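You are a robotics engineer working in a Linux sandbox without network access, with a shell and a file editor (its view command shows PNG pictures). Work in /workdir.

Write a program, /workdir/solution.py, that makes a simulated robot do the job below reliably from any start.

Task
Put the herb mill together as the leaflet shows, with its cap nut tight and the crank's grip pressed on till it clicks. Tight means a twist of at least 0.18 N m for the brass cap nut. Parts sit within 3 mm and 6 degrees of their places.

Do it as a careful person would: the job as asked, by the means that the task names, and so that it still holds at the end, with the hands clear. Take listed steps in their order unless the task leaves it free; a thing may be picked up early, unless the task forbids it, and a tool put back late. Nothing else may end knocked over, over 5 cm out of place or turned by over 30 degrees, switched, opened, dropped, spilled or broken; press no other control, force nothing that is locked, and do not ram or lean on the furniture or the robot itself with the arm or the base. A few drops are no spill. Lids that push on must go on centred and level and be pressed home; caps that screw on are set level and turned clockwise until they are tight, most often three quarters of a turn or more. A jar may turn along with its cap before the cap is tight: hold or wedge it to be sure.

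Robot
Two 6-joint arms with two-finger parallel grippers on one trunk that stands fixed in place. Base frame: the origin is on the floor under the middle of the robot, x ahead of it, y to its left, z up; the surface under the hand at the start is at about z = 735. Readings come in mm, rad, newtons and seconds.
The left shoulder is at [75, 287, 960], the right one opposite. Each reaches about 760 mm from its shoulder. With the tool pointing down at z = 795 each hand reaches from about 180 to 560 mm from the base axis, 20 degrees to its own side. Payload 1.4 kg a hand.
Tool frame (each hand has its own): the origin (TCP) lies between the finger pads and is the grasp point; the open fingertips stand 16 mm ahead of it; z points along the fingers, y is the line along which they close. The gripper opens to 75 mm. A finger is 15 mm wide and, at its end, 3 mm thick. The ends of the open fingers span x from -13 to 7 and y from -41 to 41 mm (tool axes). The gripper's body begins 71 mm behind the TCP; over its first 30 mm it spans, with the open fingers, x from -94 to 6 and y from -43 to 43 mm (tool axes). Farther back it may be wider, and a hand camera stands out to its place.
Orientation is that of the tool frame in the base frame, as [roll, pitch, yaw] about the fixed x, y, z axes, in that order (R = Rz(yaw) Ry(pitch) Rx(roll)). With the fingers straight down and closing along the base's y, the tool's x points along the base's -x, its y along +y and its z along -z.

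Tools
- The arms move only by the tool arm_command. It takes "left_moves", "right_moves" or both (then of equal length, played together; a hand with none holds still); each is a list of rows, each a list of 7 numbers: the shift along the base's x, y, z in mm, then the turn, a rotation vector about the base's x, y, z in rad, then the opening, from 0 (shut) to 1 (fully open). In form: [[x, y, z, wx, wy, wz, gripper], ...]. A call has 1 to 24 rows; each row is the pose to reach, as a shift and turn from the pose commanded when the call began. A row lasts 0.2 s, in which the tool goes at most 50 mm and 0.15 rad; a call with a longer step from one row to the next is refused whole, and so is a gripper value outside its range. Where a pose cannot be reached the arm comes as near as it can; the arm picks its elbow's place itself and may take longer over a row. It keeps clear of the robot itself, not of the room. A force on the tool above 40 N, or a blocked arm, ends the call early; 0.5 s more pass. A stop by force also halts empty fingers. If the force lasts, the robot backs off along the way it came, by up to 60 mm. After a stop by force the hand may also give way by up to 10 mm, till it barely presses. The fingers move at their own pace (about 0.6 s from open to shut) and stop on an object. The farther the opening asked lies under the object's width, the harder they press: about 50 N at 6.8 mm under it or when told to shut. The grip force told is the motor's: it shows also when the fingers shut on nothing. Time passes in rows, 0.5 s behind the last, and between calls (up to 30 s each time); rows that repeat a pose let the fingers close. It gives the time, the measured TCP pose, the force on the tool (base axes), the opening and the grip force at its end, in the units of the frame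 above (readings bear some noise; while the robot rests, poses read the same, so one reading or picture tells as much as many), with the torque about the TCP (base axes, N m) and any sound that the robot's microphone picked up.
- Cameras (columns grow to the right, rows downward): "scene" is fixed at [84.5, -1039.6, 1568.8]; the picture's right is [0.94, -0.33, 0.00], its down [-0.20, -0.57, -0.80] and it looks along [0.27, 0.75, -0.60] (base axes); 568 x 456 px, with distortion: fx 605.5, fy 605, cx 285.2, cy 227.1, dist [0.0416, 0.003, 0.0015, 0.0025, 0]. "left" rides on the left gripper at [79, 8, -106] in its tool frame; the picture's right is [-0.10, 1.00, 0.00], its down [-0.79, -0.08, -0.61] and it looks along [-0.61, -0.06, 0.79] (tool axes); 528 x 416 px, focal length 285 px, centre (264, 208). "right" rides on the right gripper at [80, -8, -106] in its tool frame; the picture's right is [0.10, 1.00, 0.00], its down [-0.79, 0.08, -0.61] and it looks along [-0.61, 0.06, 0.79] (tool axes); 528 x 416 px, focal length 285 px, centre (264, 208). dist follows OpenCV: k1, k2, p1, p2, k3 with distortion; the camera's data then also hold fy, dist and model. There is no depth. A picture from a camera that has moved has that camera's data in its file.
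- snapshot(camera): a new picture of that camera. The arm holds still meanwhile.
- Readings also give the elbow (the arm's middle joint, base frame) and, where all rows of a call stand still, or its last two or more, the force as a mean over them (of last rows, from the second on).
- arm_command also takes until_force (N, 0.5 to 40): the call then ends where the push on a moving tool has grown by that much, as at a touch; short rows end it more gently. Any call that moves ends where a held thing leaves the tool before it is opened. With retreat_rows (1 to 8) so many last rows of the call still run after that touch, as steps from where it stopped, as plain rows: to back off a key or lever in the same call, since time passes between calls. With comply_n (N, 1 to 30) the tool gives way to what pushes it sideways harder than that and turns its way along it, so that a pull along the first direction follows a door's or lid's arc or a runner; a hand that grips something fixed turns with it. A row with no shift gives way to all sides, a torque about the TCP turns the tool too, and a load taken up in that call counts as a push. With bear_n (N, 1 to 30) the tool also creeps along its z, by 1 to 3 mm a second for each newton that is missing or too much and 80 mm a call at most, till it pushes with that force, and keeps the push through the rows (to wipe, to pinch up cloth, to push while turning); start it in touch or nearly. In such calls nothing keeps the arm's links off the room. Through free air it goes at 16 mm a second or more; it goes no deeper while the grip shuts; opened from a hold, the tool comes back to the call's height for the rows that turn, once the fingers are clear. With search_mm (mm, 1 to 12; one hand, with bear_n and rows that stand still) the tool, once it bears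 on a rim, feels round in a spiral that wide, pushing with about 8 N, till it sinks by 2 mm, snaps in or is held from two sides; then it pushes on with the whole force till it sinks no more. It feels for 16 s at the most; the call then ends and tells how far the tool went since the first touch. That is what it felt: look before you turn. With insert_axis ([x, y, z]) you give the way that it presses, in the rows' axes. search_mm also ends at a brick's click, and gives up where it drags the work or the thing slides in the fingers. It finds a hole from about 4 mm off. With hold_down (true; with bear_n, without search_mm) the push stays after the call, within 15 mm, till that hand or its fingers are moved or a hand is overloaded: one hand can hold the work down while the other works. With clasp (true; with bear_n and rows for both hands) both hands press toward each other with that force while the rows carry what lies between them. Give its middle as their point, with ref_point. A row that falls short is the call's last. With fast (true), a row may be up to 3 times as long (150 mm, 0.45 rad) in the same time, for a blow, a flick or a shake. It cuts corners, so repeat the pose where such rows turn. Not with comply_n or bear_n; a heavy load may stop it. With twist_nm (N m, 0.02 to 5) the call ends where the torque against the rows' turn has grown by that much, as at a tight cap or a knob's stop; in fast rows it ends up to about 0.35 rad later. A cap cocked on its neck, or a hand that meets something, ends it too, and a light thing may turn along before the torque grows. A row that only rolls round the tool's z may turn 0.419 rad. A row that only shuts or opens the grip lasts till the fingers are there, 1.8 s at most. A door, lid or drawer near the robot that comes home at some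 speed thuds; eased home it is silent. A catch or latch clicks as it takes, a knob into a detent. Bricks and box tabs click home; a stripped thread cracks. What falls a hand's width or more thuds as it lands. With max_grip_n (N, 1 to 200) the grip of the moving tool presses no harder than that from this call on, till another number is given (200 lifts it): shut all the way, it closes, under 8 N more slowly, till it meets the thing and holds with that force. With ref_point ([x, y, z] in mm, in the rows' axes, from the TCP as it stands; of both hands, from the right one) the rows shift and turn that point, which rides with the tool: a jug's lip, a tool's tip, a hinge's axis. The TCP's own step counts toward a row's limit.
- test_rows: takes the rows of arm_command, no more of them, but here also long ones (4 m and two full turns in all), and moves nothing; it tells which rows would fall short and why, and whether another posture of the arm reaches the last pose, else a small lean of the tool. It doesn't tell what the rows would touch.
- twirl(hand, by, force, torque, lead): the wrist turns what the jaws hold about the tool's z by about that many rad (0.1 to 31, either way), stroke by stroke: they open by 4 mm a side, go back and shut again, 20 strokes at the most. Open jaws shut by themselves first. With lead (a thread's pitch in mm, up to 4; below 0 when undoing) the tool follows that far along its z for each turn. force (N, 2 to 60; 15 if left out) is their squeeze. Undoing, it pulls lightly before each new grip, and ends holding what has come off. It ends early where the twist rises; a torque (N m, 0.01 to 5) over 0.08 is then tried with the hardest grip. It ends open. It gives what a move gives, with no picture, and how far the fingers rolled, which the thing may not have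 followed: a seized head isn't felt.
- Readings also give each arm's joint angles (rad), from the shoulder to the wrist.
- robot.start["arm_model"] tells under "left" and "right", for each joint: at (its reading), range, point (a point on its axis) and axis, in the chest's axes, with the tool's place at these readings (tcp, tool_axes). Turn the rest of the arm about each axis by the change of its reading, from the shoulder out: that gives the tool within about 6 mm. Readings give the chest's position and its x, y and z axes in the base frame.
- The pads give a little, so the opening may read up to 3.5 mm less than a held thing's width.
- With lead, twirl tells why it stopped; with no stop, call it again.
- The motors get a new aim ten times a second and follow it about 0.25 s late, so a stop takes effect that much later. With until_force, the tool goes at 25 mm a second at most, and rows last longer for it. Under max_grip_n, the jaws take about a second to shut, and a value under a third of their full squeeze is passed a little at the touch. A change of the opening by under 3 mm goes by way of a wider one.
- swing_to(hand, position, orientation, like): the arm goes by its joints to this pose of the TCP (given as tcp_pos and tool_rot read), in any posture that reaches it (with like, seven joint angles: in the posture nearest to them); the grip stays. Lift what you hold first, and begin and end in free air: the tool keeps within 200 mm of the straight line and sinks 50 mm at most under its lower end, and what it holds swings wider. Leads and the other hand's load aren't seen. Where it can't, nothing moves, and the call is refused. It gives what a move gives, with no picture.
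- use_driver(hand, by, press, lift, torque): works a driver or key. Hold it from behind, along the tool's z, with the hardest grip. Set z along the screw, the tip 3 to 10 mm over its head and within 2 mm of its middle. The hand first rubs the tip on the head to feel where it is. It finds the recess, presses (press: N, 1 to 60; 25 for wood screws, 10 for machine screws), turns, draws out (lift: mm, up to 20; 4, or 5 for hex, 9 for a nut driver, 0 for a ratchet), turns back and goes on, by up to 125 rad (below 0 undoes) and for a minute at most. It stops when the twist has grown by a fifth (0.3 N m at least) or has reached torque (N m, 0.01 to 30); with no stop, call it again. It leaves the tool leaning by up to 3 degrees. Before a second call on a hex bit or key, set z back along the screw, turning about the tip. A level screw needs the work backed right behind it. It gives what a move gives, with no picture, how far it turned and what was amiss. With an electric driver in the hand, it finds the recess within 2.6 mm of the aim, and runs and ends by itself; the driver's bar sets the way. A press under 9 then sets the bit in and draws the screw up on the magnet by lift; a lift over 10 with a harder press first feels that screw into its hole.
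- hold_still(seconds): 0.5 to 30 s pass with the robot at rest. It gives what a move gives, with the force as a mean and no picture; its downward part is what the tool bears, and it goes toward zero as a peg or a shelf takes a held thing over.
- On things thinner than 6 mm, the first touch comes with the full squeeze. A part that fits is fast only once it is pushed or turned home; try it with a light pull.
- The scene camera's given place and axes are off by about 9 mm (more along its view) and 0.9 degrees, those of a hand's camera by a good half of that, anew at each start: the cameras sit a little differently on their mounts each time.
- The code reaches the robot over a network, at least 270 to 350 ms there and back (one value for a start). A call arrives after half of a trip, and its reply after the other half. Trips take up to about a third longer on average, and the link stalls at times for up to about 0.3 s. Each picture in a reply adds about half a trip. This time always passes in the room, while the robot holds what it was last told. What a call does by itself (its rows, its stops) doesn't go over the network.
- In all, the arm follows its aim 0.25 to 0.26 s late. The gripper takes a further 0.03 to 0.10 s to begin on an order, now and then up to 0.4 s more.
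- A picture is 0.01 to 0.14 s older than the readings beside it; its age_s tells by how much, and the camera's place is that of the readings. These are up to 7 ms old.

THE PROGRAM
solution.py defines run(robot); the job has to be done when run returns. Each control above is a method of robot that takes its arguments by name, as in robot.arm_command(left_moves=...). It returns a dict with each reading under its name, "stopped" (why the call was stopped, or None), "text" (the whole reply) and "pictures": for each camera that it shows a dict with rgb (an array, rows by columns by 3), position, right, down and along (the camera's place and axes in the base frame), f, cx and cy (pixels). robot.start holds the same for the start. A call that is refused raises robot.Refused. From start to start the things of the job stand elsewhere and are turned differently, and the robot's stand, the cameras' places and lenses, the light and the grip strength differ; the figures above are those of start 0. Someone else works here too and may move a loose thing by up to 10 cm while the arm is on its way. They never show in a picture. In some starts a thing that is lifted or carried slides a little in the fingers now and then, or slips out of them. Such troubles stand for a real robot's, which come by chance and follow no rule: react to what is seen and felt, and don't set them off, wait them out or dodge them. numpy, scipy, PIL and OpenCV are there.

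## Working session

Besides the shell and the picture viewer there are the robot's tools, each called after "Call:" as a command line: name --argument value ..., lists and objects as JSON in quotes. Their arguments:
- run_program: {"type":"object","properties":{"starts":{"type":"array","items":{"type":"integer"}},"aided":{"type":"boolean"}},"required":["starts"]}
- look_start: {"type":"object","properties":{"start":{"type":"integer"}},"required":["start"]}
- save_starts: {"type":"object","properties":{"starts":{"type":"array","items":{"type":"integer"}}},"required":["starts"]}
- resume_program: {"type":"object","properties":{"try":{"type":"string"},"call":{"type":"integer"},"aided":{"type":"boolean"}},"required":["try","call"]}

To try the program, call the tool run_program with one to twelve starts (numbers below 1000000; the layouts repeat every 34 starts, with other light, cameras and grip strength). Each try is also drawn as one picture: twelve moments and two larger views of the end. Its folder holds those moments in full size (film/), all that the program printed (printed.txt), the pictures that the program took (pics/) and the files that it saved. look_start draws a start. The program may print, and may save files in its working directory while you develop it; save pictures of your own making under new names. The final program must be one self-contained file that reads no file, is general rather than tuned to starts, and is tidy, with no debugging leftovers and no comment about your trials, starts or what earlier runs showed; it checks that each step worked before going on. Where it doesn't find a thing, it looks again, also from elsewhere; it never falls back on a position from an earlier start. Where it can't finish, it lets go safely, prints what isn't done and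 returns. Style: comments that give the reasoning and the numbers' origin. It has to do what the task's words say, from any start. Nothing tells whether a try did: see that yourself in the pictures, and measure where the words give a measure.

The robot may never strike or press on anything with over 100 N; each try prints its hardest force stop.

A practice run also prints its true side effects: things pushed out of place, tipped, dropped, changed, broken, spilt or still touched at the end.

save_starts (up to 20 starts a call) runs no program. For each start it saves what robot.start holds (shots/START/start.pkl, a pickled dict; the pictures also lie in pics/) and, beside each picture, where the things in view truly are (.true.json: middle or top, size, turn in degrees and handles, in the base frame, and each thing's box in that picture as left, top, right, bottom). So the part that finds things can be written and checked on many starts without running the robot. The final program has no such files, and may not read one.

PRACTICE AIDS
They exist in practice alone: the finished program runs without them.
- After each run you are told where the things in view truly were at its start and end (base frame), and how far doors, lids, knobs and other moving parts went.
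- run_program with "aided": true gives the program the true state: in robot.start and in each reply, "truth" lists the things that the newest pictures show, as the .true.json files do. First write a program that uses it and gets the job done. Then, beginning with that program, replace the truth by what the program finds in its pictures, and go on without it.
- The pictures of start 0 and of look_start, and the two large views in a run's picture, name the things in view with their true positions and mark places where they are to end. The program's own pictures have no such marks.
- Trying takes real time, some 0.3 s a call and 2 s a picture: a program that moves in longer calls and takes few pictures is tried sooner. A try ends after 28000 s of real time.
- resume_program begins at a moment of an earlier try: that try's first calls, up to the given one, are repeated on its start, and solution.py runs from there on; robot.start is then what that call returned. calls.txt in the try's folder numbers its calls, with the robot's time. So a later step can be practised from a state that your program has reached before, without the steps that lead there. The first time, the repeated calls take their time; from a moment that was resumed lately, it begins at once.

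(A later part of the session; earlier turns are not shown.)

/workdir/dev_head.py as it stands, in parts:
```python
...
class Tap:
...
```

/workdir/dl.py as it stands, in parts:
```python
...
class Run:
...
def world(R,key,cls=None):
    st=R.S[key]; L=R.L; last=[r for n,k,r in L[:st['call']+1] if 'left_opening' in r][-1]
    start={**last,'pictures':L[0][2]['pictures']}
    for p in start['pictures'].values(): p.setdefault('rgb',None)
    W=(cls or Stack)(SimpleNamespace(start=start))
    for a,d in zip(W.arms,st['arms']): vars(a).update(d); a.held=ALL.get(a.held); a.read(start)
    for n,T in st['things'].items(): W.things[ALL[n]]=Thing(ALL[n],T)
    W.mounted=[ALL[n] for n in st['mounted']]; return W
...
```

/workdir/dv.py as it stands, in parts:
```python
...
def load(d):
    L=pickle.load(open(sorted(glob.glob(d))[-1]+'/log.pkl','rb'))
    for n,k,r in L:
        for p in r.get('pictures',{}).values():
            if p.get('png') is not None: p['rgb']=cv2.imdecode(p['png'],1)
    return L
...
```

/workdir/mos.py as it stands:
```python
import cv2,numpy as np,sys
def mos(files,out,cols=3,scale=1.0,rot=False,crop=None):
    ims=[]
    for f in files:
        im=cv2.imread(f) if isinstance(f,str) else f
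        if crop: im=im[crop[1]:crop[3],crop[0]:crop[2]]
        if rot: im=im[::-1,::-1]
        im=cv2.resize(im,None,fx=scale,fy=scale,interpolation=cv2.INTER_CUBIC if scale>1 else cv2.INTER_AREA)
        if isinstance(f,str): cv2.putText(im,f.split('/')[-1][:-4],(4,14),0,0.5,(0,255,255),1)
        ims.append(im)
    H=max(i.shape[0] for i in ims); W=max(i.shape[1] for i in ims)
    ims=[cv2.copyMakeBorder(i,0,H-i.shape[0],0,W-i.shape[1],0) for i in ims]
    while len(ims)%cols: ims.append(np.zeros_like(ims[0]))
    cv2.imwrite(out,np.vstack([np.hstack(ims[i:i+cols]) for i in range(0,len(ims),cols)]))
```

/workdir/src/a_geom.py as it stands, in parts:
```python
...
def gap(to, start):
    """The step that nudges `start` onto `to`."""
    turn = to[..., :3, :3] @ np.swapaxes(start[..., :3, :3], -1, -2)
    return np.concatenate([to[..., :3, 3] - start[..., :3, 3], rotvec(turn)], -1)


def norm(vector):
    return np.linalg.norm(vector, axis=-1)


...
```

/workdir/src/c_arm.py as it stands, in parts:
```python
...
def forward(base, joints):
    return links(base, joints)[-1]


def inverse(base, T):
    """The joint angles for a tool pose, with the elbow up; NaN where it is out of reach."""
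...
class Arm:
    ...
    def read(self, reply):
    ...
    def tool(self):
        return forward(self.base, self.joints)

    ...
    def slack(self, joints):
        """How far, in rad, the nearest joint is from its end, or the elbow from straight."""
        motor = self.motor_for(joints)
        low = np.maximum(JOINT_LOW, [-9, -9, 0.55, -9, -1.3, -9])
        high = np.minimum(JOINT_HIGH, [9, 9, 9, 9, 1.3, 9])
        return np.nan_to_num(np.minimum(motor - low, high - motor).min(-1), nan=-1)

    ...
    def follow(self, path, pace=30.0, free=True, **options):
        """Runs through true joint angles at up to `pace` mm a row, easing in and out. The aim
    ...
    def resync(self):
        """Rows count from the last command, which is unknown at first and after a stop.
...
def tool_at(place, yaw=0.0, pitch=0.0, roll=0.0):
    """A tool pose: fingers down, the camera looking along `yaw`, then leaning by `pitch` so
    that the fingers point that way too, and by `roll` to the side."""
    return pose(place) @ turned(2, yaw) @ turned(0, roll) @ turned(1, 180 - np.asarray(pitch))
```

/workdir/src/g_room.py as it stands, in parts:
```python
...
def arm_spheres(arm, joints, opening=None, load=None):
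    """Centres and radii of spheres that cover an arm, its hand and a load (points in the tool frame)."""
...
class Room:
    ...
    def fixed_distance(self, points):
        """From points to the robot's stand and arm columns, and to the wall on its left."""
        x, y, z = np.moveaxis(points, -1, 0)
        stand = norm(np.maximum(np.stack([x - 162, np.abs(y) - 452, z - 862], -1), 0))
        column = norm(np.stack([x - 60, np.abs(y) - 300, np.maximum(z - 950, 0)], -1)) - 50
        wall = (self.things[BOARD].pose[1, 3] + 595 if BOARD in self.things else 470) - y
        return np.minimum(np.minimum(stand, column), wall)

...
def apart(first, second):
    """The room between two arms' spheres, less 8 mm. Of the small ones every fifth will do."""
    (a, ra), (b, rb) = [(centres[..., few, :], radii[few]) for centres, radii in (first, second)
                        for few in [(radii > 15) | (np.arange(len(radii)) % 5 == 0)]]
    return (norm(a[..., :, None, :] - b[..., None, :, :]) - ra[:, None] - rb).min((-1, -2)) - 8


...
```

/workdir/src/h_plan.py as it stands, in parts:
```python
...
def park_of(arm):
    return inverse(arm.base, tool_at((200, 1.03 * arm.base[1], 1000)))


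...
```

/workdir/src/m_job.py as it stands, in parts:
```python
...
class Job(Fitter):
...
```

```bash
cd /workdir && cat dev_head.py mk.py ed.py e16.py dl.py sh.py last.sh tab.py
```

```text
import pickle, time, traceback
np.set_printoptions(precision=1, suppress=True, linewidth=200)
KNOWN = {'t', 'text', 'stopped', 'pictures', 'truth', 'taken'}
class Tap:
    def __init__(s, robot):
        global TAP
        TAP = s; s.r = robot; s.start = STATE['start'] if STATE else robot.start; s.Refused = robot.Refused; s.log = [('start', {}, s.start)]
        s.truth = {t['name']: t for t in robot.start.get('truth', [])}; s.notes = []; s.lines = []; s.states = {}
    def __getattr__(s, name):
        def call(**k):
            try: r = getattr(s.r, name)(**k)
            except s.Refused as e:
                s.log.append((name, k, {'refused': str(e)})); say('REFUSED', name, e); raise
            s.log.append((name, k, r))
            for t in r.get('truth', []): s.truth[t['name']] = t
            odd = [f'{a}: {b}' for a, b in r.items() if a not in KNOWN and not a.startswith(('left_', 'right_', 'chest', 'stops so', 'hardest')) and 'joints allow' not in a]
            if name != 'test_rows' and (r.get('stopped') or odd): say('  !!', name, r.get('stopped'), odd)
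            return r
        return call
    def save(s):
        for n, k, r in s.log[1:]:
            for p in r.get('pictures', {}).values():
                if isinstance(p.get('rgb'), np.ndarray): p['png'] = cv2.imencode('.png', p['rgb'])[1]; p['rgb'] = None
        pickle.dump(s.log, open('log.pkl', 'wb')); pickle.dump((s.notes, s.states), open('notes.pkl', 'wb'))
        open('say.txt', 'w').write('\n'.join(s.lines) + '\n')
    def keep(s, key, W):
        s.states[key] = dict(call=len(s.log) - 1, offset=STATE['call'] if STATE else 0, arms=[{k: (v.name if isinstance(v, Part) else v) for k, v in vars(a).items() if k not in ('robot', 'reply')} for a in W.arms],
            things={p.name: t.pose for p, t in W.things.items()}, mounted=[p.name for p in W.mounted], truth=dict(s.truth))
    def restore(s, W, st):
        N = {p.name: p for p in globals().values() if isinstance(p, Part)}
        for a, d in zip(W.arms, st['arms']): vars(a).update(d); a.held = N.get(a.held); a.read(s.start)
        for n, T in st['things'].items(): W.things[N[n]] = Thing(N[n], T)
        W.mounted = [N[n] for n in st['mounted']]; s.truth = {**st['truth'], **s.truth}
def say(*a):
    TAP.lines.append(f"[{len(TAP.log) - 1}] " + ' '.join(f'{x:.2f}' if isinstance(x, float) else str(x) for x in a))
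def note(kind, view, part, T, fit):
    TAP.notes.append(dict(i=len(TAP.log) - 1, hand=view.arm.hand, part=part.name, T=T, pose=fit.pose, share=fit.share, length=fit.length, weight=fit.weight,
        camera=view.camera, tool=view.tool, errors=view.arm.errors, motor=view.motor, held=view.arm.held is part, mount=view.arm.mount, blockers=[([p.name for p in globals().values() if isinstance(p, Part) and p.shape is sh][0], B) for sh, B in view.blockers]))
D6=np.array([1,1,1,57.3,57.3,57.3])
def tpose(t,P): return at(*t['centre'],t['yaw'])@pose(-P.middle)
def true_miss(P):
    if not TAP.truth: return ''
    t,m=TAP.truth[P.name],TAP.truth['mill body']; return 'TRUE',apply(turned(2,-m['yaw']),np.array(t['centre'])-m['centre'])+[0,0,MILL.middle[2]-P.middle[2]-P.seat],wrap(t['yaw']-m['yaw']),t['tilt']
import sys,glob,pickle,base64
src=''.join(open(f).read() for f in sorted(glob.glob('/workdir/src/*.py')))+open('/workdir/dev_head.py').read()
st='STATE = None\n'
if len(sys.argv)>2:
    d=sorted(glob.glob(sys.argv[2]))[-1]; S=pickle.load(open(d+'/notes.pkl','rb'))[1][sys.argv[3]]; L=pickle.load(open(d+'/log.pkl','rb'))
    last=[r for n,k,r in L[:S['call']+1] if 'left_opening' in r][-1]
    S['start']={**last,'pictures':{h:{k:v for k,v in p.items() if k!='rgb'} for h,p in L[0][2]['pictures'].items()}}
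    S['call']+=S.get('offset',0)
    st=f'import base64\nSTATE = pickle.loads(base64.b64decode({base64.b64encode(pickle.dumps(S))!r}))\n'; print(d,'call',S['call'])
open('/workdir/solution.py','w').write(src+st+open(sys.argv[1]).read())
compile(open('/workdir/solution.py').read(),'s','exec')
def sub(f,a,b):
    f='/workdir/src/'+f+'.py' if not f.endswith('.py') else f
    s=open(f).read(); assert s.count(a)==1,(f,s.count(a),a[:60]); open(f,'w').write(s.replace(a,b))
def between(f,a,z,b):
    f='/workdir/src/'+f+'.py' if not f.endswith('.py') else f
    s=open(f).read(); assert s.count(a)==1,(f,s.count(a),a[:60]); i=s.index(a); j=s.index(z,i) if z else len(s); open(f,'w').write(s[:i]+b+s[j:])
D6=np.array([1,1,1,57.3,57.3,57.3])
def tpose(t,P): return at(*t['centre'],t['yaw'])@pose(-P.middle)
def setup(robot):
    W=Job(robot); T=robot.truth
    for a in W.arms: a.resync(); a.follow(park_of(a),40)
    t=T['mill body']; mill=Thing(MILL,tpose(t,MILL),spread(0.5,0.7,0.1+t['tilt'],0.5))
    for a in W.arms:
        s=np.sign(a.base[1]); find_mount(W.look(a))
        c=mill.middle; az=heading(c-a.base)
        C=np.array([(az+y,p,d) for y in range(-75,76,15) for p in range(-10,46,5) for d in (230,280,330)])
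        P=tool_at([0,0,0],C[:,0],C[:,1]); ray=unit([-np.sin(0.28),0,np.cos(0.28)])
        P=shifted(P,c-apply(P,a.mount[:3,3])-C[:,2:]*(P[:,:3,:3]@ray)); J=inverse(a.base,P)
        ok=(a.slack(J)>0.12)&(P[:,2,3]>900)&(P[:,0,3]<560)&(s*P[:,1,3]>-110)&(P[:,1,3]<350)&(apply(P,a.mount[:3,3])[:,2]>920)
        J=J[ok]; got=[np.median(J,0)]; Wt=np.array([2,1,1,1,1.5,1])
        for k in range(5): got.append(J[np.min([norm((J-g)*Wt) for g in got],0).argmax()])
        got=got[1:]
        while got:
            got.sort(key=lambda j:-norm(j-a.joints)); j=got.pop()
            mid=(j+a.joints)/2; Tm=forward(a.base,mid); up=inverse(a.base,shifted(Tm,[0,0,max(0,930-Tm[2,3])]))
            a.follow([mid if np.isnan(up).any() else up,j],40); v=W.look(a)
            sg=unit(mill.middle-v.eye); first=sum(x.arm is a for x in mill.sightings)<3
            tries=sorted([v.slide(MILL.shape,nudged(mill.pose,np.r_[sg*d,sg*r]),55 if first else 20) for d in ((-25,-12,0,12,25) if first else (0,)) for r in ((-.09,-.06,-.03,0,.03,.06,.09) if first else (0,))],key=lambda x:-x[0])
            f=max([v.fit(MILL.shape,X,spread(30,30,10,10),(5,5,4,4,3,3,2,2,1.5,1.5)) for _,X in tries[:3]],key=lambda f:f.share)
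            if f.share>0.66: mill.saw(f); res=adjust(W.arms,[mill],2)
        a.follow(inverse(a.base,tool_at([300,s*200,1020],0,10)),40); W.look(a); a.follow(park_of(a),40)
    say('cal',len(mill.sightings),res)
    W.things[MILL]=mill; b=T.get('mill work board') or dict(centre=[440,0],yaw=-90); W.things[BOARD]=Thing(BOARD,at(*b['centre'][:2],735,b['yaw']+90))
    for P in PARTS: W.things[P]=Thing(P,tpose(T[P.name],P))
    return W

def aided_find(self,part):
    t=TAP.truth[part.name]; T=tpose(t,part)
    if t['tilt']>60:
        raise Trouble('lying')
    if t['tilt']>1 or norm((apply(self.things[part].pose,part.middle)-t['centre'])[:2])>6: self.things[part]=Thing(part,self.room.rested(part,T))
Hands.find=aided_find
def run(robot):
    robot=Tap(robot)
    try:
        if STATE: W=Job(robot); robot.restore(W,STATE)
        else: W=setup(robot); W.mounted=[]
        if MILL not in W.mounted: robot.keep('cal',W); W.place_mill()
        for part in PARTS:
            if part in W.mounted: continue
            robot.keep(part.name,W)
            {CRANK:W.put_crank,NUT:W.put_nut,GRIP:W.put_grip,BOX:W.put_box}.get(part,lambda:W.put_on(part))()
        for a in W.arms: W.park(a)
    except Exception: print(traceback.format_exc()[-300:])
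    robot.save()
import glob,os
for f in sorted(glob.glob('/workdir/src/*.py')): exec(compile(open(f).read(),f,'exec'))
from dv import load,snaps,mos
import pickle,time
BYNAME={p.name:p for p in PARTS+[MILL]}
def truth(L):
    T={}
    for n,k,r in L:
        for t in r.get('truth',[]): T[t['name']]=t
    return T
def tpose(t):
    P=BYNAME[t['name']]; T=at(*t['centre'],t['yaw'])
    return T@pose(-P.middle)
def views(L):
    A={h:Arm(SimpleNamespace(start=L[0][2]),h) for h in BASES}; out=[]
    for i,(n,k,r) in enumerate(L):
        if 'left_opening' in r:
            for a in A.values(): a.read(r)
        if n=='snapshot' and k['camera']!='scene':
            v=View(A[k['camera']],r['pictures'][k['camera']]); v.tag=k.get('tag',''); v.i=i; out.append(v)
    return A,out
def show(v,items,out=400,half=None,text='',gamma=0.7):
    U=[v.project(apply(T,v.outline(sh,T)[0])) for sh,T in items]
    if len(U[0])==0: c=v.centre; half=264
    else: lo,hi=U[0].min(0),U[0].max(0); c=(lo+hi)/2; half=half or (hi-lo).max()/2+12
    k=out/(2*half); M=np.array([[-k,0,out/2+k*(c[0]-0.5)],[0,-k,out/2+k*(c[1]-0.5)]])
    im=cv2.warpAffine(np.ascontiguousarray(v.rgb[:,:,::-1]),M,(out,out),flags=cv2.INTER_CUBIC); im=(255*(im/255.)**gamma).astype(np.uint8)
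    for u,col in zip(U,[(0,255,0),(255,255,0),(255,0,255),(0,128,255)]*5):
        for p in u: cv2.circle(im,tuple(np.round((out/2-k*(p-c))*16).astype(int).tolist()),10,col,-1,cv2.LINE_AA,4)
    cv2.putText(im,text,(4,14),0,0.5,(0,255,255),1); return im

ALL={p.name:p for p in globals().values() if isinstance(p,Part)}
class Run:
    def __init__(s,d):
        d=sorted(glob.glob(d))[-1]; s.d=d; s.L=load(d); s.N,s.S=pickle.load(open(d+'/notes.pkl','rb'))
    def view(s,i):
        n,k,r=s.L[i]; h=k['camera']; st=s.L[0][2]
        a=Arm(SimpleNamespace(start={**st,'pictures':{h:r['pictures'][h]}}),h)
        a.read([x[2] for x in s.L[:i] if 'left_opening' in x[2]][-1])
        ns=[n for n in s.N if n['i']==i]
        if ns: a.errors,a.mount,a.motor=ns[0]['errors'],ns[0]['mount'],ns[0]['motor']
        v=View(a,r['pictures'][h]); v.notes=ns; (vars(v).update(camera=ns[-1]['camera'],tool=ns[-1]['tool']) if ns and 'camera' in ns[-1] else 0); v.truth={t['name']:t for t in r.get('truth',[])}; v.i=i; return v
    def draw(s,i,part=None,half=None,out=420,plain=False,gamma=0.7):
        v=s.view(i); U=[]
        for n in v.notes:
            v.blockers=[(ALL[b].shape,B) for b,B in n['blockers']]; U.append((n['part'],v.project(apply(n['pose'],v.outline(ALL[n['part']].shape,n['pose'])[0])),n))
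        sel=[u for u in U if part is None or part in u[0]]
        if sel: n=sel[0][2]; u=v.project(apply(n['pose'],ALL[n['part']].shape.cloud)); u=np.clip(u,0,[528,416]); c=(u.min(0)+u.max(0))/2; half=half or np.ptp(u,axis=0).max()/2+15
        else: c=v.centre; half=half or 264
        k=out/(2*half); M=np.array([[-k,0,out/2+k*(c[0]-0.5)],[0,-k,out/2+k*(c[1]-0.5)]])
        im=cv2.warpAffine(np.ascontiguousarray(v.rgb[:,:,::-1]),M,(out,out),flags=cv2.INTER_CUBIC); im=(255*(im/255.)**gamma).astype(np.uint8)
        if not plain:
            for (_,u,_),col in zip(U,[(0,255,0),(255,255,0),(255,0,255),(0,128,255)]*5):
                for p in u: cv2.circle(im,tuple(np.round((out/2-k*(p-c))*16).astype(int).tolist()),8,col,-1,cv2.LINE_AA,4)
        cv2.putText(im,f"{i} "+' '.join(f"{u[2]['share']:.2f}" for u in U),(4,14),0,0.5,(0,255,255),1); return im

def world(R,key,cls=None):
    st=R.S[key]; L=R.L; last=[r for n,k,r in L[:st['call']+1] if 'left_opening' in r][-1]
    start={**last,'pictures':L[0][2]['pictures']}
    for p in start['pictures'].values(): p.setdefault('rgb',None)
    W=(cls or Stack)(SimpleNamespace(start=start))
    for a,d in zip(W.arms,st['arms']): vars(a).update(d); a.held=ALL.get(a.held); a.read(start)
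    for n,T in st['things'].items(): W.things[ALL[n]]=Thing(ALL[n],T)
    W.mounted=[ALL[n] for n in st['mounted']]; return W
def say(*a): print(*a)
def note(*a): pass
np.set_printoptions(precision=1, suppress=True, linewidth=200)
from dl import *
import sys
ims=[]; cols=3
for arg in sys.argv[1:]:
    if arg.startswith('runs/'): R=Run(arg); continue
    if arg.startswith('cols='): cols=int(arg[5:]); continue
    p=(arg.split(':')+['','',''])[:4]; ims.append(R.draw(int(p[0]),p[1] or None,float(p[2]) if p[2] else None,plain=bool(p[3])))
mos(ims,'v/a.png',cols)
d=$(ls -d runs/* | tail -1); echo $d; cat $d/say.txt | sed 's/array//g; s/np.float64//g; s/, \+/,/g' | cut -c1-${1:-260} | tail -${2:-60}
import json,glob,pickle,numpy as np
T={}
for s in range(34):
    d={}
    for f in glob.glob(f'shots/{s}/pics/*.true.json'):
        for t in json.load(open(f))['things']: d[t['name']]=t
    T[s]=d
names=sorted({n for d in T.values() for n in d})
print(names)
for n in names[7:]:
    print(n, {tuple(d[n]['size']) for d in T.values() if n in d})
    print('  ',' | '.join(f"{s}:{d[n]['centre'][0]:.0f},{d[n]['centre'][1]:.0f},{d[n]['centre'][2]:.0f} y{d[n]['yaw']:.0f}"+(f" t{d[n]['tilt']}" if d[n]['tilt'] else '') for s,d in T.items() if n in d))
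```

```bash
cd /workdir && ls runs | tail -5; cat runs/034_start0/say.txt | sed 's/array//g; s/np.float64//g; s/, \+/,/g' | cut -c1-260 | tail -12; echo; cat runs/034_start21/say.txt | sed 's/array//g; s/np.float64//g; s/, \+/,/g' | cut -c1-220 | tail -70; cat dv.py
```

```text
031_start20
032_start14
033_start14
034_start0
034_start21
[70] before closing [ 0.4  0.2  0.8 -0.1  0.9 -0.7]
[71] closed 7.70 8.20 49.30
[72] lifted [ 6.8  3.9 18.6  1.2 -2.1  0. ] [ -0.6  -0.5 -16.6] [  -0.7 -101.8  -63.2  -24.5   11.2   -1.4] [  0.  -58.7 -35.4 -34.6  13.4  -1. ]
[73] in hand 0.70041597 [ 3.6  0.6  0.4 -0.9  2.6 -0.7]
[74] over [  5.7   1.1 -21.6   0.7  -1.7   0. ] [  3.6   5.4 -14.6]
[77] set down [ 3.5  7.4 -3.4  1.2 -0.7  0.1] [-0.6 -0.6 -2.7]
[83] mill [338.8  72.1 744.6] -159.12 {'name': 'mill body','centre': [336.0,71.0,786.0],'size': [140.0,140.0,84.0],'yaw': -159.0,'tilt': 0,'foot_top_z': [744.0,828.0]}
[83] == brass screen right lean 10 final True 1.00 [339.7  72.  802.4]
[93] before closing [ 0.2  0.2 -0.3 -0.1 -0.7 -0.1]
[94] closed 16.20 17.60 50.30
[96] in hand 0.6997507 [-0.1 -0.7  1.1  0.5  0.2 -0.1]
[98]   !! arm_command None ['left hand out of reach,approached as far as the arm can: row 17 (row 17: the arm would meet the other arm; short by 18.0 mm and 0.122 rad)']

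[35] cal 10 [3.3 3.7 2.8 4.1 4.1 2.1 2.1 4.3 3.4 5.1]
[35] station [415. 150. 744.] ['red hopper','white spacer']
[35] == red hopper left lean 0 final True 0.00 [ 276.8 -126.   744. ]
[45] before closing [ 0.3 -0.4 -0.1 -0.   0.1  0.1]
[46] closed 2.80 2.50 59.40
[48] in hand 0.7153465 [-2.9 -0.4 -0.2  0.7  0.3 -1.3]
[50] over [ -0.7  -2.4 -22.5  -0.5   0.3  -0. ] [ 0.8 -0.6  0.9]
[53] set down [ 1.5  1.1 -2.2  0.2 -0.2  0.1] [ 4.  -3.1  5.3]
[56] == white spacer left lean 0 final True 0.00 [416.2  -6.  744. ]
[69] before closing [-0.7  0.6 -0.8  0.2 -0.1 -0.1]
[70] closed 20.60 22 60.10
[72] in hand 0.99719423 [-0.3 -0.4  0.2  0.  -0.4 -0. ]
[73] over [ -0.7   2.2 -26.4   0.3   0.3   0.2] [-4.5  4.1  0.2]
[76] set down [-0.1 -0.9 -0.2  0.  -0.1 -0. ] [ 1.6 -1.4  5.5]
[79] == mill body left lean -20 final True 6.73 [415. 150. 744.]
[92] before closing [ 0.8 -0.7 -0.6 -0.4 -0.3 -0.2]
[93] closed 7.30 8.20 59.70
[94] lifted [ 5.7 -5.6 19.6 -2.1 -2.   0.2] [ -0.4  -0.5 -16.9] [  -0.  -112.7  -56.4  -34.5  100.8   -2.2] [  0.  -64.9 -35.4 -30.9  95.1   1.4]
[95] in hand 0.94573015 [ 0.6 -0.3  0.2 -0.   0.6  0.1]
[97] over [  1.6   6.9 -25.7   1.6  -0.5  -0.1] [  0.4  -0.5 -11.7]
[100] set down [ 0.8 -4.9 -4.2 -1.1 -0.1  0.3] [ 2.3 -1.8 -5.7]
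[105] mill [411.6 152.4 744.3] -163.78 {'name': 'mill body','centre': [410.0,157.0,786.0],'size': [140.0,140.0,84.0],'yaw': -164.0,'tilt': 0,'foot_top_z': [744.0,828.0]}
[105] == brass screen left lean 10 final True 1.00 [412.  152.4 802.1]
[115] before closing [-0.2  0.  -0.2 -1.  -0.2 -0.2]
[116] closed 16.70 17.60 60.20
[118] in hand 0.81861573 [-0.2 -0.4  0.   0.1  0.5 -0. ]
[126] aim [-0.5  2.6 31.4  1.4  0.  -0. ] [0.7 0.2] {'body': 86,'reen': 86} ('TRUE',([-1.9,0.6,31. ]),45.0,1)
[133] aim [-0.2  1.7 31.4  1.1 -0.1  0. ] [-0.2 -0.1] {'body': 88,'reen': 86} ('TRUE',([-1. ,0.3,31. ]),44.0,1)
[139] pressed [-0.7  0.4  1.3 -0.5  0.1  0. ] [ 1.4 -0.1  6.2] ('TRUE',([0.,0.,0.]),45.0,1)
[144] seated? brass screen [ 0.2  0.5  0.3 -0.5 -0.9  0. ] 0.79105645 ('TRUE',([0.,0.,0.]),45.0,0)
[144] == ring burr left lean 0 final True 0.00 [412.9 152.4 804.9]
[157] before closing [-0.2 -0.9  0.6  0.3 -0.1  0.2]
[158] closed 54.80 55.60 60.00
[160] in hand 0.81264794 [-0.3 -0.3  0.2  0.  -0.1 -0. ]
[167] aim [-1.5  0.5 20.2  0.4  0.6  0. ] [-1.2  0.5] {'body': 83,'reen': 65,'burr': 87} ('TRUE',([-1. ,0.3,19.8]),-1.0,1)
[172] aim [-2.5  2.  18.2  0.9  0.8  0. ] [ 1.2 -0.2] {'body': 88,'reen': 73,'burr': 88} ('TRUE',([-1.6,1.5,18.8]),-1.0,1)
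[178] aim [-1.3  0.7 18.6  0.6  0.6 -0. ] [-0.7  0.1] {'body': 82,'reen': 76,'burr': 87} ('TRUE',([-1. ,0.3,18.8]),-1.0,1)
[181] aim [-2.   1.3 18.7  0.7  0.9 -0. ] [0.2 0.1] {'body': 83,'reen': 81,'burr': 90} ('TRUE',([-1.9,0.6,18.8]),-1.0,1)
[186] pressed [-0.8  0.4 -0.9  0.2 -0.1 -0. ] [ 3.4 -1.3  4.4] ('TRUE',([ 0. ,0. ,-0.2]),-1.0,0)
[191] seated? ring burr [-0.6  0.5 -0.2  0.4 -0.2 -0. ] 0.8944844 ('TRUE',([ 0. ,0. ,-0.2]),-1.0,0)
[191] == cone burr left lean 0 final True 0.00 [411.9 151.3 815.4]
[205] before closing [ 0.1  0.5 -0.9 -0.   0.6 -0.1]
[206] closed 11.10 12 60.20
[208] in hand 0.68944 [ 0.2 -0.5 -1.5 -0.  -0.7 -0. ]
[217] aim [-2.9  2.5 17.1  0.4  0.7 -0. ] [ 1.9 -0.9] {'body': 83,'reen': 83,'burr': 73} ('TRUE',([-1.6,1.5,15.7]),-16.0,1)
[226] aim [-3.2 -2.6 15.3 -0.4  0.7  0. ] [0.6 3.8] {'body': 84,'reen': 87,'burr': 76} ('TRUE',([-1. ,0.3,15.7]),-16.0,1)
[231] aim [ 1.4  2.2 17.   0.6 -0.9 -0. ] [-2.1 -2.8] {'body': 83,'burr': 82} ('TRUE',([ 0.6,1.9,15.7]),-16.0,2)
[241] aim [-4.7 -0.7 15.7  0.  -0.2 -0. ] [2.7 2.9] {'body': 82,'reen': 76,'burr': 78} ('TRUE',([-2.3,2.7,15.7]),-16.0,1)
[247] pressed [ 2.5  2.9 14.5  0.6 -0.2  0. ] [ 4.1 -2.1  5.1] ('TRUE',([ 2.5,1.4,12.7]),-15.0,1)
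[251] aim [-1.1  4.4 19.4  1.3  0.3  0. ] [ 0.3 -3.5] {'body': 83,'reen': 81,'burr': 72} ('TRUE',([ 0.6,1.9,17.7]),-15.0,1)
[262] aim [-1.5  0.9 19.   0.2  0.4 -0. ] [-0.7 -0.1] {'body': 84,'reen': 68,'burr': 71} ('TRUE',([-1. ,0.3,17.7]),-15.0,1)
[265] aim [-2.7  2.  19.1  0.2  0.7 -0. ] [ 0.8 -0.5] {'body': 84,'reen': 44,'burr': 71} ('TRUE',([-0.7,1.2,17.7]),-15.0,1)
[276] aim [-2.4  0.3 19.  -0.3  0.8 -0. ] [-0.2  0.8] {'body': 83,'burr': 70} ('TRUE',([-1. ,0.3,17.7]),-15.0,1)
[285] pressed [ 0.7  1.2  1.4  0.  -0.2  0. ] [ 1.4 -2.1  7.3] ('TRUE',([ 0.7,-1.2,-0.3]),-15.0,0)
[290] seated? cone burr [-0.2 -0.4  2.   0.1  0.1  0. ] 0.8155216 ('TRUE',([-0.3,-1. ,-0.3]),-15.0,0)
[290] == red hopper left lean 20 final True 2.00 [413.9 153.8 822.2]
[305] before closing [-0.6 -0.  -0.7  0.5  0.1 -0.3]
[306] closed 2.80 2.50 60.20
[308] in hand 0.7828262 [-2.  -1.1 -0.2  0.8 -0.1 -1.2]
[318] aim [ 1.8  1.8 21.1  0.6 -0.8 -0. ] [-0.6  1.3] {'body': 84,'burr': 90,'pper': 81} ('TRUE',([-2.2,-0.4,21. ]),139.0,1)
[329] aim [ 1.9  0.1 21.6  0.  -0.8  0. ] [-1.  -0.4] {'body': 88,'burr': 87,'pper': 83} ('TRUE',([-1.9,0.6,22. ]),139.0,1)
[337] aim [ 2.9  0.7 22.1  0.1 -1.1 -0. ] [ 0.  -0.1] {'body': 87,'burr': 89,'pper': 82} ('TRUE',([-2.9,0.8,22. ]),139.0,1)
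[342] pressed [ 0.4  0.5  0.8 -0.7  0.2 -0. ] [2.  1.4 6.3] ('TRUE',([-0.3,-1. ,1. ]),140.0,1)
[347] seated? red hopper [-0.4  0.3  0.4 -0.2 -0.6 -0. ] 0.83061224 ('TRUE',([-0.3,-1. ,-0. ]),140.0,0)
[347] == hopper lid right lean 40 final True 4.00 [412.3 151.7 866.1]
import pickle,numpy as np,cv2,glob
from mos import mos
np.set_printoptions(precision=2,suppress=True,linewidth=200)
def load(d):
    L=pickle.load(open(sorted(glob.glob(d))[-1]+'/log.pkl','rb'))
    for n,k,r in L:
        for p in r.get('pictures',{}).values():
            if p.get('png') is not None: p['rgb']=cv2.imdecode(p['png'],1)
    return L
def snaps(L):
    out=[]
    for i,(n,k,r) in enumerate(L):
        if 'left_opening' in r: last=r
        if n=='snapshot':
            p=r['pictures'][k['camera']]; out.append(dict(tag=k.get('tag',''),cam=k['camera'],pic=p,r=last,i=i))
    return out
def proj(p,X):
    X=np.asarray(X,float)-p['position']; z=X@p['along']
    return np.stack([p['cx']+p['f']*(X@p['right'])/z,p['cy']+p['f']*(X@p['down'])/z],-1)
def crop(s,c,half,out,gamma=0.7):
    im=s['pic']['rgb'][:,:,::-1]
    k=out/(2*half)
    M=np.array([[-k,0,out/2+k*c[0]],[0,-k,out/2+k*c[1]]])
    im=cv2.warpAffine(np.ascontiguousarray(im),M,(out,out),flags=cv2.INTER_CUBIC)
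    im=(255*(im/255.)**gamma).astype(np.uint8)
    cv2.putText(im,f"{s['i']} {s['tag']}",(4,14),0,0.5,(0,255,255),1)
    return im
```

```bash
cd /workdir && export OPENBLAS_NUM_THREADS=1 && cat > z1.py <<'E'
from dl import *
R=Run('runs/034_start0'); L=R.L
W=world(R,'brass screen',Job)
for i in (97,98):
    for a in W.arms: a.read(L[i][2])
    l,r=W.arms
    A=arm_spheres(l,l.motor);B=arm_spheres(r,r.motor)
    print(i,apart(A,B),l.tool[:3,3],r.tool[:3,3],L[i][2]['left_elbow'],L[i][2]['right_elbow'],l.motor,r.motor)
    D=norm(A[0][:,None]-B[0][None])-A[1][:,None]-B[1]
    i,j=np.unravel_index(D.argmin(),D.shape); print(i,j,len(A[1]),A[0][i],A[1][i],B[0][j],B[1][j],D.min())
print(L[98][2]['text'])
print(np.array(L[98][1]['left_moves']))
E
python3 z1.py
```

```text
97 102.27141079793722 [199.5 311.8 999.9] [338.6  73.7 860.7] [-5.5, 296.5, 1211.2] [192.3, -126.7, 1134.5] [ 0.1 -0.3  2.   1.5 -0.  -0. ] [0.9 0.8 1.1 1.2 0.2 1.6]
189 675 676 [ 237.8  263.7 1018.3] 2.0 [254.2 139.5 951.8] 30.0 109.82467548977385
98 29.053520765465464 [354.1 215.  925.6] [338.4  73.8 860.5] [148.4, 286.4, 1213.4] [192.3, -126.7, 1134.5] [-0.1  0.3  1.7  1.3  0.5  1.6] [0.9 0.8 1.1 1.2 0.2 1.6]
10 8 676 [ 380.2  201.9 1117.4] 50.0 [ 347.5   69.5 1104.2] 50.0 37.053520765465464
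t: 211.8
left_tcp_pos: [344.4, 217.8, 925.3]
left_tool_rot: [-2.924, 0.487, 1.548]
left_force: [-3.0, 0.0, 0.0]
left_moment: [0.04, 0.08, 0.04]
left_opening: 75.0
left_gripper_force: 0.1
left_joint angles: [0.141, 0.274, 0.0, 1.745, 1.307, 1.07, -1.553]
left_elbow: [148.4, 286.4, 1213.4]
left hand out of reach, approached as far as the arm can: row 17 (row 17: the arm would meet the other arm; short by 18.0 mm and 0.122 rad)
right_tcp_pos: [335.0, 72.8, 858.6]
right_tool_rot: [-3.121, 0.197, 2.476]
right_force: [-1.7, -2.5, -0.3]
right_moment: [0.0, 0.05, 0.03]
right_opening: 16.2
right_gripper_force: 50.2
right_joint angles: [0.913, 0.848, 0.0, 1.086, 1.23, 1.768, 1.581]
right_elbow: [192.3, -126.7, 1134.5]
left joints allow a turn about the tool's z of: [0.0, -0.175]
chest position: [-0.1, -0.1, 959.9]
chest axes: [[1.0, 0.0, 0.0], [0.0, 1.0, 0.0], [0.0, 0.0, 1.0]]
[[   9.4   -4.    -2.    -0.    -0.    -0.1    1. ]
 [  18.2   -6.6   -3.8   -0.1    0.    -0.2    1. ]
 [  26.9   -9.5   -6.1   -0.1    0.    -0.3    1. ]
 [  36.   -12.8   -8.9   -0.1    0.    -0.4    1. ]
 [  45.5  -16.4  -12.2   -0.2    0.    -0.5    1. ]
 [  55.3  -20.6  -16.    -0.2    0.    -0.6    1. ]
 [  65.4  -25.3  -20.2   -0.3   -0.    -0.7    1. ]
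 [  75.7  -30.5  -25.    -0.3   -0.    -0.8    1. ]
 [  86.1  -36.4  -30.2   -0.3   -0.    -1.     1. ]
 [  96.7  -43.   -35.8   -0.4   -0.1   -1.1    1. ]
 [ 107.2  -50.2  -41.8   -0.4   -0.1   -1.2    1. ]
 [ 117.7  -58.2  -48.1   -0.5   -0.1   -1.3    1. ]
 [ 128.2  -67.   -54.7   -0.5   -0.1   -1.4    1. ]
 [ 138.4  -76.4  -61.5   -0.5   -0.2   -1.5    1. ]
 [ 148.4  -86.6  -68.5   -0.6   -0.2   -1.6    1. ]
 [ 158.   -97.4  -75.6   -0.6   -0.3   -1.7    1. ]
 [ 167.3 -109.   -82.8   -0.6   -0.3   -1.8    1. ]
 [ 173.9 -118.   -88.2   -0.7   -0.3   -1.9    1. ]
 [ 176.8 -122.1  -90.6   -0.7   -0.4   -1.9    1. ]
 [ 177.5 -123.1  -91.2   -0.7   -0.4   -1.9    1. ]]
```

```bash
cd /workdir && export OPENBLAS_NUM_THREADS=1 && cat > e17.py <<'E'
def run(robot):
    robot=Tap(robot)
    try:
        W=Job(robot)
        for a in W.arms: a.resync(); a.follow(park_of(a),40)
        rng=np.random.default_rng(0); out=[]
        l,r=W.arms
        while len(out)<700:
            J=[]
            for a in W.arms:
                s=np.sign(a.base[1])
                T=tool_at([rng.uniform(280,480),rng.uniform(-80,260) if s>0 else rng.uniform(-200,180),rng.uniform(780,1020)],rng.uniform(-150,150),rng.choice([0,rng.uniform(-20,80)]),rng.uniform(-10,10))
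                J.append(inverse(a.base,T))
            if min(a.slack(j) for a,j in zip(W.arms,J))<0.1: continue
            d=apart(arm_spheres(l,J[0]),arm_spheres(r,J[1]))
            if not -10<d<70: continue
            rows={a.hand+'_moves':[[*gap(forward(a.base,j),forward(a.base,a.aim)),1.0]] for a,j in zip(W.arms,J)}
            try: t=robot.r.test_rows(**rows)['text']
            except Exception as e: t='EXC '+str(e)
            out.append((J,d,t))
        pickle.dump(out,open('pairs.pkl','wb'))
    except Exception: print(traceback.format_exc()[-300:])
E
python3 mk.py e17.py
```

```text
(no output)
```

Call:
run_program --starts '[0]'

```text
start 0: the program ran to its end; ended at 237 s after 704 calls; force stops 0; side effects: none; picture: runs/035_start0/film.png
truly, at the start (base frame, mm): mill body middle [507.0, -101.0, 785.0], turned -160.0 degrees; brass screen middle [413.0, 41.0, 751.0], turned -24.0 degrees; ring burr middle [534.0, 104.0, 756.0], turned 50.0 degrees; cone burr middle [194.0, 78.0, 790.0], turned 3.0 degrees; red hopper middle [259.0, 294.0, 769.0], turned -44.0 degrees; hopper lid middle [542.0, -257.0, 753.0], turned 173.0 degrees; white spacer middle [331.0, -44.0, 751.0], turned 172.0 degrees; crank middle [206.0, -70.0, 754.0], turned 106.0 degrees; catch box middle [418.0, -307.0, 763.0], turned 161.0 degrees; brass cap nut middle [232.0, -379.0, 754.0], turned -122.0 degrees; crank grip middle [203.0, -295.0, 753.0], turned 56.0 degrees; mill work board middle [368.0, -54.0, 745.0], turned -90.0 degrees
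truly, at the end (base frame, mm): mill body middle [507.0, -101.0, 785.0], turned -160.0 degrees; brass screen middle [413.0, 41.0, 751.0], turned -24.0 degrees; ring burr middle [534.0, 104.0, 756.0], turned 50.0 degrees; cone burr middle [194.0, 78.0, 790.0], turned 3.0 degrees; red hopper middle [259.0, 294.0, 769.0], turned -44.0 degrees; hopper lid middle [542.0, -257.0, 753.0], turned 173.0 degrees; white spacer middle [331.0, -44.0, 751.0], turned 172.0 degrees; crank middle [206.0, -70.0, 754.0], turned 106.0 degrees; catch box middle [418.0, -307.0, 763.0], turned 161.0 degrees; brass cap nut middle [232.0, -379.0, 754.0], turned -122.0 degrees; crank grip middle [203.0, -295.0, 753.0], turned 56.0 degrees; mill work board middle [368.0, -54.0, 745.0], turned -90.0 degrees; door lever middle [-61.0, 622.0, 1021.0], turned to -0.0 degrees (shut 0.0, open 40.0)
truly, parts that move: door lever turns from 0 (shut) to 40 (open) degrees: -0 at the start, -0 to -0 on the way, -0 at the end
```

```bash
cd /workdir && export OPENBLAS_NUM_THREADS=1 && cat > z1.py <<'E'
from dl import *
import re,collections
O=pickle.load(open('runs/035_start0/pairs.pkl','rb'))
C=collections.Counter(re.sub(r'[-\d.]+','#',t) for _,_,t in O)
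for k,v in C.most_common(8): print(v,k[:400])
d=np.array([o[1] for o in O]); m=np.array(['other arm' in o[2] for o in O])
for lo in range(-10,70,10): s=(d>=lo)&(d<lo+10); print(lo,s.sum(),m[s].mean())
E
python3 z1.py
```

```text
644 every row is in reach
22 left hand would fall short: row # (row #: the arm would meet the other arm; short by # mm and # rad; another posture of the arm reaches the last pose)
right hand would fall short: row # (row #: the arm would meet the other arm; short by # mm and # rad; another posture of the arm reaches the last pose)
9 left hand would fall short: row # (row #: the arm would meet the other arm; short by # mm and # rad; another posture of the arm reaches the last pose)
6 left hand would fall short: row # (row #: the arm would meet the robot's body; short by # mm and # rad; another posture of the arm reaches the last pose)
5 right hand would fall short: row # (row #: the arm would meet the robot's body; short by # mm and # rad; another posture of the arm reaches the last pose)
4 right hand would fall short: row # (row #: the arm would meet the other arm; short by # mm and # rad; another posture of the arm reaches the last pose)
4 right hand would fall short: row # (row #: the arm would meet the robot's body; short by # mm and # rad; no clear posture reaches the last pose from here; it does with the tool turned by [#, #, #] rad about the base axes)
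4 left hand would fall short: row # (row #: the arm would meet the robot's body; short by # mm and # rad; no clear posture reaches the last pose from here; it does with the tool turned by [#, #, #] rad about the base axes)
-10 82 0.15853658536585366
0 95 0.12631578947368421
10 92 0.043478260869565216
20 104 0.057692307692307696
30 93 0.010752688172043012
40 76 0.0
50 88 0.0
60 70 0.0
```

```bash
cd /workdir && export OPENBLAS_NUM_THREADS=1 && cat > z1.py <<'E'
from dl import *
import re,collections
O=pickle.load(open('runs/035_start0/pairs.pkl','rb'))
R=Run('runs/034_start0'); W=world(R,'cal',Job); l,r=W.arms
for J,d,t in sorted(O,key=lambda o:-o[1]):
    if 'other arm' in t:
        A=arm_spheres(l,J[0]);B=arm_spheres(r,J[1]); D=norm(A[0][:,None]-B[0][None])-A[1][:,None]-B[1]
        i,j=np.unravel_index(D.argmin(),D.shape)
        print(int(d),i,j,int(D[:11,:11].min()),int(D[:11,11:].min()),int(D[11:,:11].min()),int(D[11:,11:].min()),re.findall(r'short by ([\d.]+)',t),J[0],J[1])
print('free')
X=[]
for J,d,t in O:
    if 'every' in t:
        A=arm_spheres(l,J[0]);B=arm_spheres(r,J[1]); D=norm(A[0][:,None]-B[0][None])-A[1][:,None]-B[1]
        X.append([D[:11,:11].min(),D[:11,11:].min(),D[11:,:11].min(),D[11:,11:].min()])
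print(np.sort(X,0)[:12])
for J,d,t in O:
    if 'body' in t:
        k=0 if t.startswith('left') else 1; print(k,J[k],forward(W.arms[k].base,J[k])[:3,3],re.findall(r'short by ([\d.]+)',t),int(W.room.fixed_distance(arm_spheres(W.arms[k],J[k])[0]).min()),int((W.room.fixed_distance(arm_spheres(W.arms[k],J[k])[0])-arm_spheres(W.arms[k],J[k])[1]).min()))
E
python3 z1.py
```

```text
33 10 2 41 153 62 83 ['14.0', '17.0'] [-1.1  0.3  1.5  1.4 -0.3  1.3] [ 0.6  0.9  0.8  1.2 -0.2 -0.9]
25 10 618 47 29 92 35 ['24.0'] [-0.9  0.8  1.4  1.  -0.2  1.2] [ 0.4  0.7  1.2  1.3 -0.  -0.4]
24 62 10 137 166 29 31 ['19.0', '18.0'] [-0.2  0.7  1.3  1.4  1.2  1.6] [ 0.8  0.7  1.6  0.8  0.  -1.2]
22 9 669 33 30 43 38 ['17.0'] [-0.7 -0.2  2.6 -0.3 -1.1 -0.6] [1.1 0.3 1.8 0.4 0.9 0.7]
21 8 623 29 28 91 37 ['7.0'] [-0.7  0.6  1.6  0.9  0.  -1. ] [ 0.5  0.4  1.5  1.  -0.4 -1.2]
21 62 307 92 116 29 26 ['10.0', '5.0'] [-0.6  0.4  1.6  0.5  0.8  0.8] [ 0.7  0.1  2.1  1.   0.  -1.3]
20 667 368 74 28 106 21 ['63.0', '92.0'] [-0.9  0.3  1.8  1.   0.   1.4] [ 0.6  0.7  1.1  1.1 -0.8 -1. ]
19 669 609 43 26 75 21 ['12.0'] [-0.6  0.3  2.7 -0.2 -1.  -1.2] [ 0.9  0.9  1.   1.3 -0.  -0.6]
18 675 9 93 127 26 28 ['32.0'] [-0.3  0.5  1.3  1.4 -0.  -1.6] [ 0.9  0.6  1.3  1.3 -0.1 -0.9]
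18 10 9 26 35 28 37 ['12.0', '11.0'] [-0.5  0.1  2.3  0.1 -0.3 -0.3] [0.9 0.6 1.5 0.8 1.1 1.3]
16 9 618 36 18 91 21 ['45.0'] [-1.   1.   1.1  1.2  0.   1.3] [ 0.2  0.1  2.1  0.4 -0.2 -0.1]
9 314 9 21 95 16 21 ['119.0', '179.0'] [-0.8  0.8  0.9  1.4  0.   1.1] [ 1.   0.7  1.8 -0.3  0.1  0.3]
8 314 284 17 36 42 9 ['6.0'] [-0.5  0.9  1.   1.2 -0.1  0.1] [ 0.7  0.6  1.4  1.  -0.4 -1.3]
8 4 10 16 29 137 42 ['21.0', '10.0'] [-0.4  0.7  1.4  1.   0.1  0.1] [1.2 0.5 1.5 0.8 0.9 0.8]
6 675 9 106 110 14 15 ['47.0', '39.0'] [-0.3  0.3  1.5  1.2  0.1 -1.9] [ 0.9  0.5  1.5  0.9  0.3 -1.7]
5 9 675 21 13 56 24 ['9.0'] [-0.9  0.5  2.1 -0.3 -1.1 -0.7] [0.8 0.1 2.1 1.  0.8 1.6]
5 313 668 20 51 14 11 ['12.0', '10.0'] [-0.8  0.8  0.9  1.4  0.  -0.5] [ 0.6  0.3  1.9  1.   0.  -1.9]
4 669 8 16 73 12 14 ['12.0', '24.0'] [-0.4 -0.1  1.9  1.  -0.3 -0.4] [1.  0.8 1.  1.4 0.3 1.9]
4 305 614 16 34 33 10 ['4.0'] [-0.2  0.3  1.8  1.1 -0.1 -0.2] [0.8 1.  0.8 0.9 0.3 0.5]
2 614 669 14 64 11 10 ['34.0', '33.0'] [-0.7  0.5  1.5  1.3 -0.   1.8] [ 0.6  0.8  1.4  0.9 -0.   0.6]
2 668 366 66 11 107 9 ['50.0', '64.0'] [-0.9  0.3  2.2  0.5 -0.1  1.6] [ 0.7  0.4  1.4  1.  -0.3 -0.3]
2 10 369 80 7 162 60 ['25.0', '42.0'] [-0.4  0.4  2.1  0.6  0.  -0. ] [ 0.8  0.8  0.8  0.7 -0.1 -0.2]
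1 311 375 85 25 77 8 ['7.0'] [-0.7  0.5  2.   0.7  0.1 -1.9] [ 0.5  0.6  2.1 -0.4 -1.  -0.7]
0 607 558 8 62 68 3 ['79.0', '152.0'] [-0.4  0.5  1.6  1.1 -0.  -1.3] [1.3 1.1 0.8 1.4 0.9 1.8]
-1 288 10 59 130 5 40 ['21.0', '30.0'] [-0.5  0.3  1.6  1.   0.2  0.8] [0.9 0.7 1.7 0.8 0.3 1.2]
-1 669 575 12 10 44 6 ['16.0', '7.0'] [-0.8  1.   1.2  1.1 -0.1 -1.1] [ 0.3  0.3  2.3  0.1 -0.6 -0.9]
-2 10 667 31 -1 85 29 ['24.0', '45.0'] [-0.5  0.2  2.1  0.9 -0.1  0.6] [ 0.8  0.8  0.9  0.6 -0.2 -0.1]
-2 311 9 11 69 4 5 ['31.0', '44.0'] [-0.7  0.8  1.1  1.3 -0.1 -0.1] [ 0.7  0.6  1.8  0.8 -0.   1.7]
-4 675 668 109 115 12 3 ['10.0', '15.0'] [-0.2  0.3  1.7  1.1  0.  -1.5] [ 0.9  0.5  1.5  1.1  0.  -1.5]
-4 283 10 34 86 1 10 ['29.0', '48.0'] [-0.2  0.2  1.6  1.3  0.   0.5] [ 0.9  1.   0.8  1.2  0.1 -1.5]
-5 10 618 40 -3 94 35 ['14.0', '12.0'] [-0.8  0.5  1.9  0.7  0.   1.1] [0.7 0.1 2.2 0.2 0.3 0.1]
-6 10 675 110 1 125 8 ['8.0'] [-0.8  0.8  1.1  1.4 -0.1 -0.7] [0.2 0.3 1.6 1.2 0.  1.7]
-6 675 8 102 134 1 31 ['6.0'] [-0.2  0.1  1.8  1.2  0.3 -1.4] [ 0.9  0.8  1.3  1.1 -0.   1.1]
-8 296 666 71 6 40 -15 ['15.0', '9.0'] [-1.   0.8  1.6  0.2 -1.1 -1. ] [0.4 0.9 1.  1.3 0.  0.1]
-8 10 8 0 40 23 8 ['3.0'] [-0.8  0.7  1.3  1.2 -0.1 -0.6] [ 0.4  0.8  1.4  1.3 -0.1  0.6]
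-9 591 671 30 56 13 -4 ['13.0', '13.0'] [-1.   0.3  2.   0.7 -0.   1.6] [0.7 0.6 1.8 0.6 0.1 1.9]
free
[[ -1.4 -12.2  -2.7 -12.5]
 [  0.3 -11.2   0.2 -11.5]
 [  2.2  -4.3   0.4  -9.4]
 [  4.1  -2.6   0.5  -7.6]
 [  4.4  -1.5   0.7  -5.6]
 [  6.1  -0.6   0.8  -5.4]
 [  6.6   0.9   2.4  -4.9]
 [  7.6   1.1   2.9  -4.7]
 [  7.7   1.6   2.9  -4.3]
 [  9.3   1.6   4.1  -4.2]
 [  9.4   1.8   4.8  -4. ]
 [ 11.4   1.9   5.5  -4. ]]
0 [-1.   0.3  2.5 -0.5 -0.1 -0. ] [288.2 -16.  801.8] ['68.0'] 35 5
1 [1.  0.7 1.7 0.6 0.4 0.8] [289.6  36.1 783.3] ['13.0'] 7 -22
0 [-0.5 -0.8  2.8  0.1  0.1 -0. ] [280.9 156.2 930.6] ['66.0'] 55 25
1 [1.2 0.6 1.8 0.2 0.6 0.7] [317.4  93.4 829.1] ['31.0'] 18 -11
0 [-0.8  0.4  2.8 -1.2 -0.6 -0.3] [355.  110.3 824.8] ['74.0'] 57 28
1 [1.3 0.9 1.6 0.  0.9 0.8] [325.7 162.3 803.5] ['127.0'] 25 -4
1 [ 0.9  0.4  2.3 -0.1  0.2  0.6] [282.7   4.  787.6] ['43.0'] 1 -28
1 [ 1.1  0.6  2.4 -1.3  0.3  0. ] [314.4 110.3 846.6] ['120.0'] 65 24
0 [-0.2  0.1  2.9 -0.5  0.4  0.2] [301.  198.2 783.5] ['161.0'] 25 -4
0 [-1.   0.4  2.2  0.4 -0.9 -1.2] [309.6  72.9 810. ] ['55.0'] 12 -17
1 [ 1.2  0.8  2.1 -0.5  1.1  0.8] [354.5  45.3 780.5] ['154.0'] 48 -1
1 [ 1.   0.3  2.3 -0.2  0.4  0.4] [316.5  19.1 825.5] ['38.0'] 25 -4
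0 [-1.1  0.7  1.7  1.  -0.9 -1.9] [293.6  38.  800.3] ['72.0'] 20 -9
0 [-0.8  0.6  2.9 -1.4 -0.5 -0.3] [335.8  94.8 795.7] ['98.0'] 40 5
1 [1.2 0.5 2.1 0.5 1.1 1.6] [291.3 -27.5 821.7] ['81.0'] 0 -30
0 [-1.1  0.5  2.   0.8 -1.  -1.9] [322.8  48.9 834. ] ['52.0'] 47 17
1 [1.1 0.6 2.  0.3 0.7 1. ] [325.8   9.4 804.8] ['55.0'] 24 -5
0 [-1.2  0.4  2.4 -0.4 -1.  -0.7] [298.9  -1.1 830.8] ['76.0'] 0 -29
0 [-0.6  0.2  2.9 -0.7  0.  -0.2] [297.6 125.8 784.5] ['176.0'] 12 -17
1 [1.2 0.7 1.6 0.8 0.9 1.7] [313.5  54.2 838.8] ['39.0'] 23 -6
```

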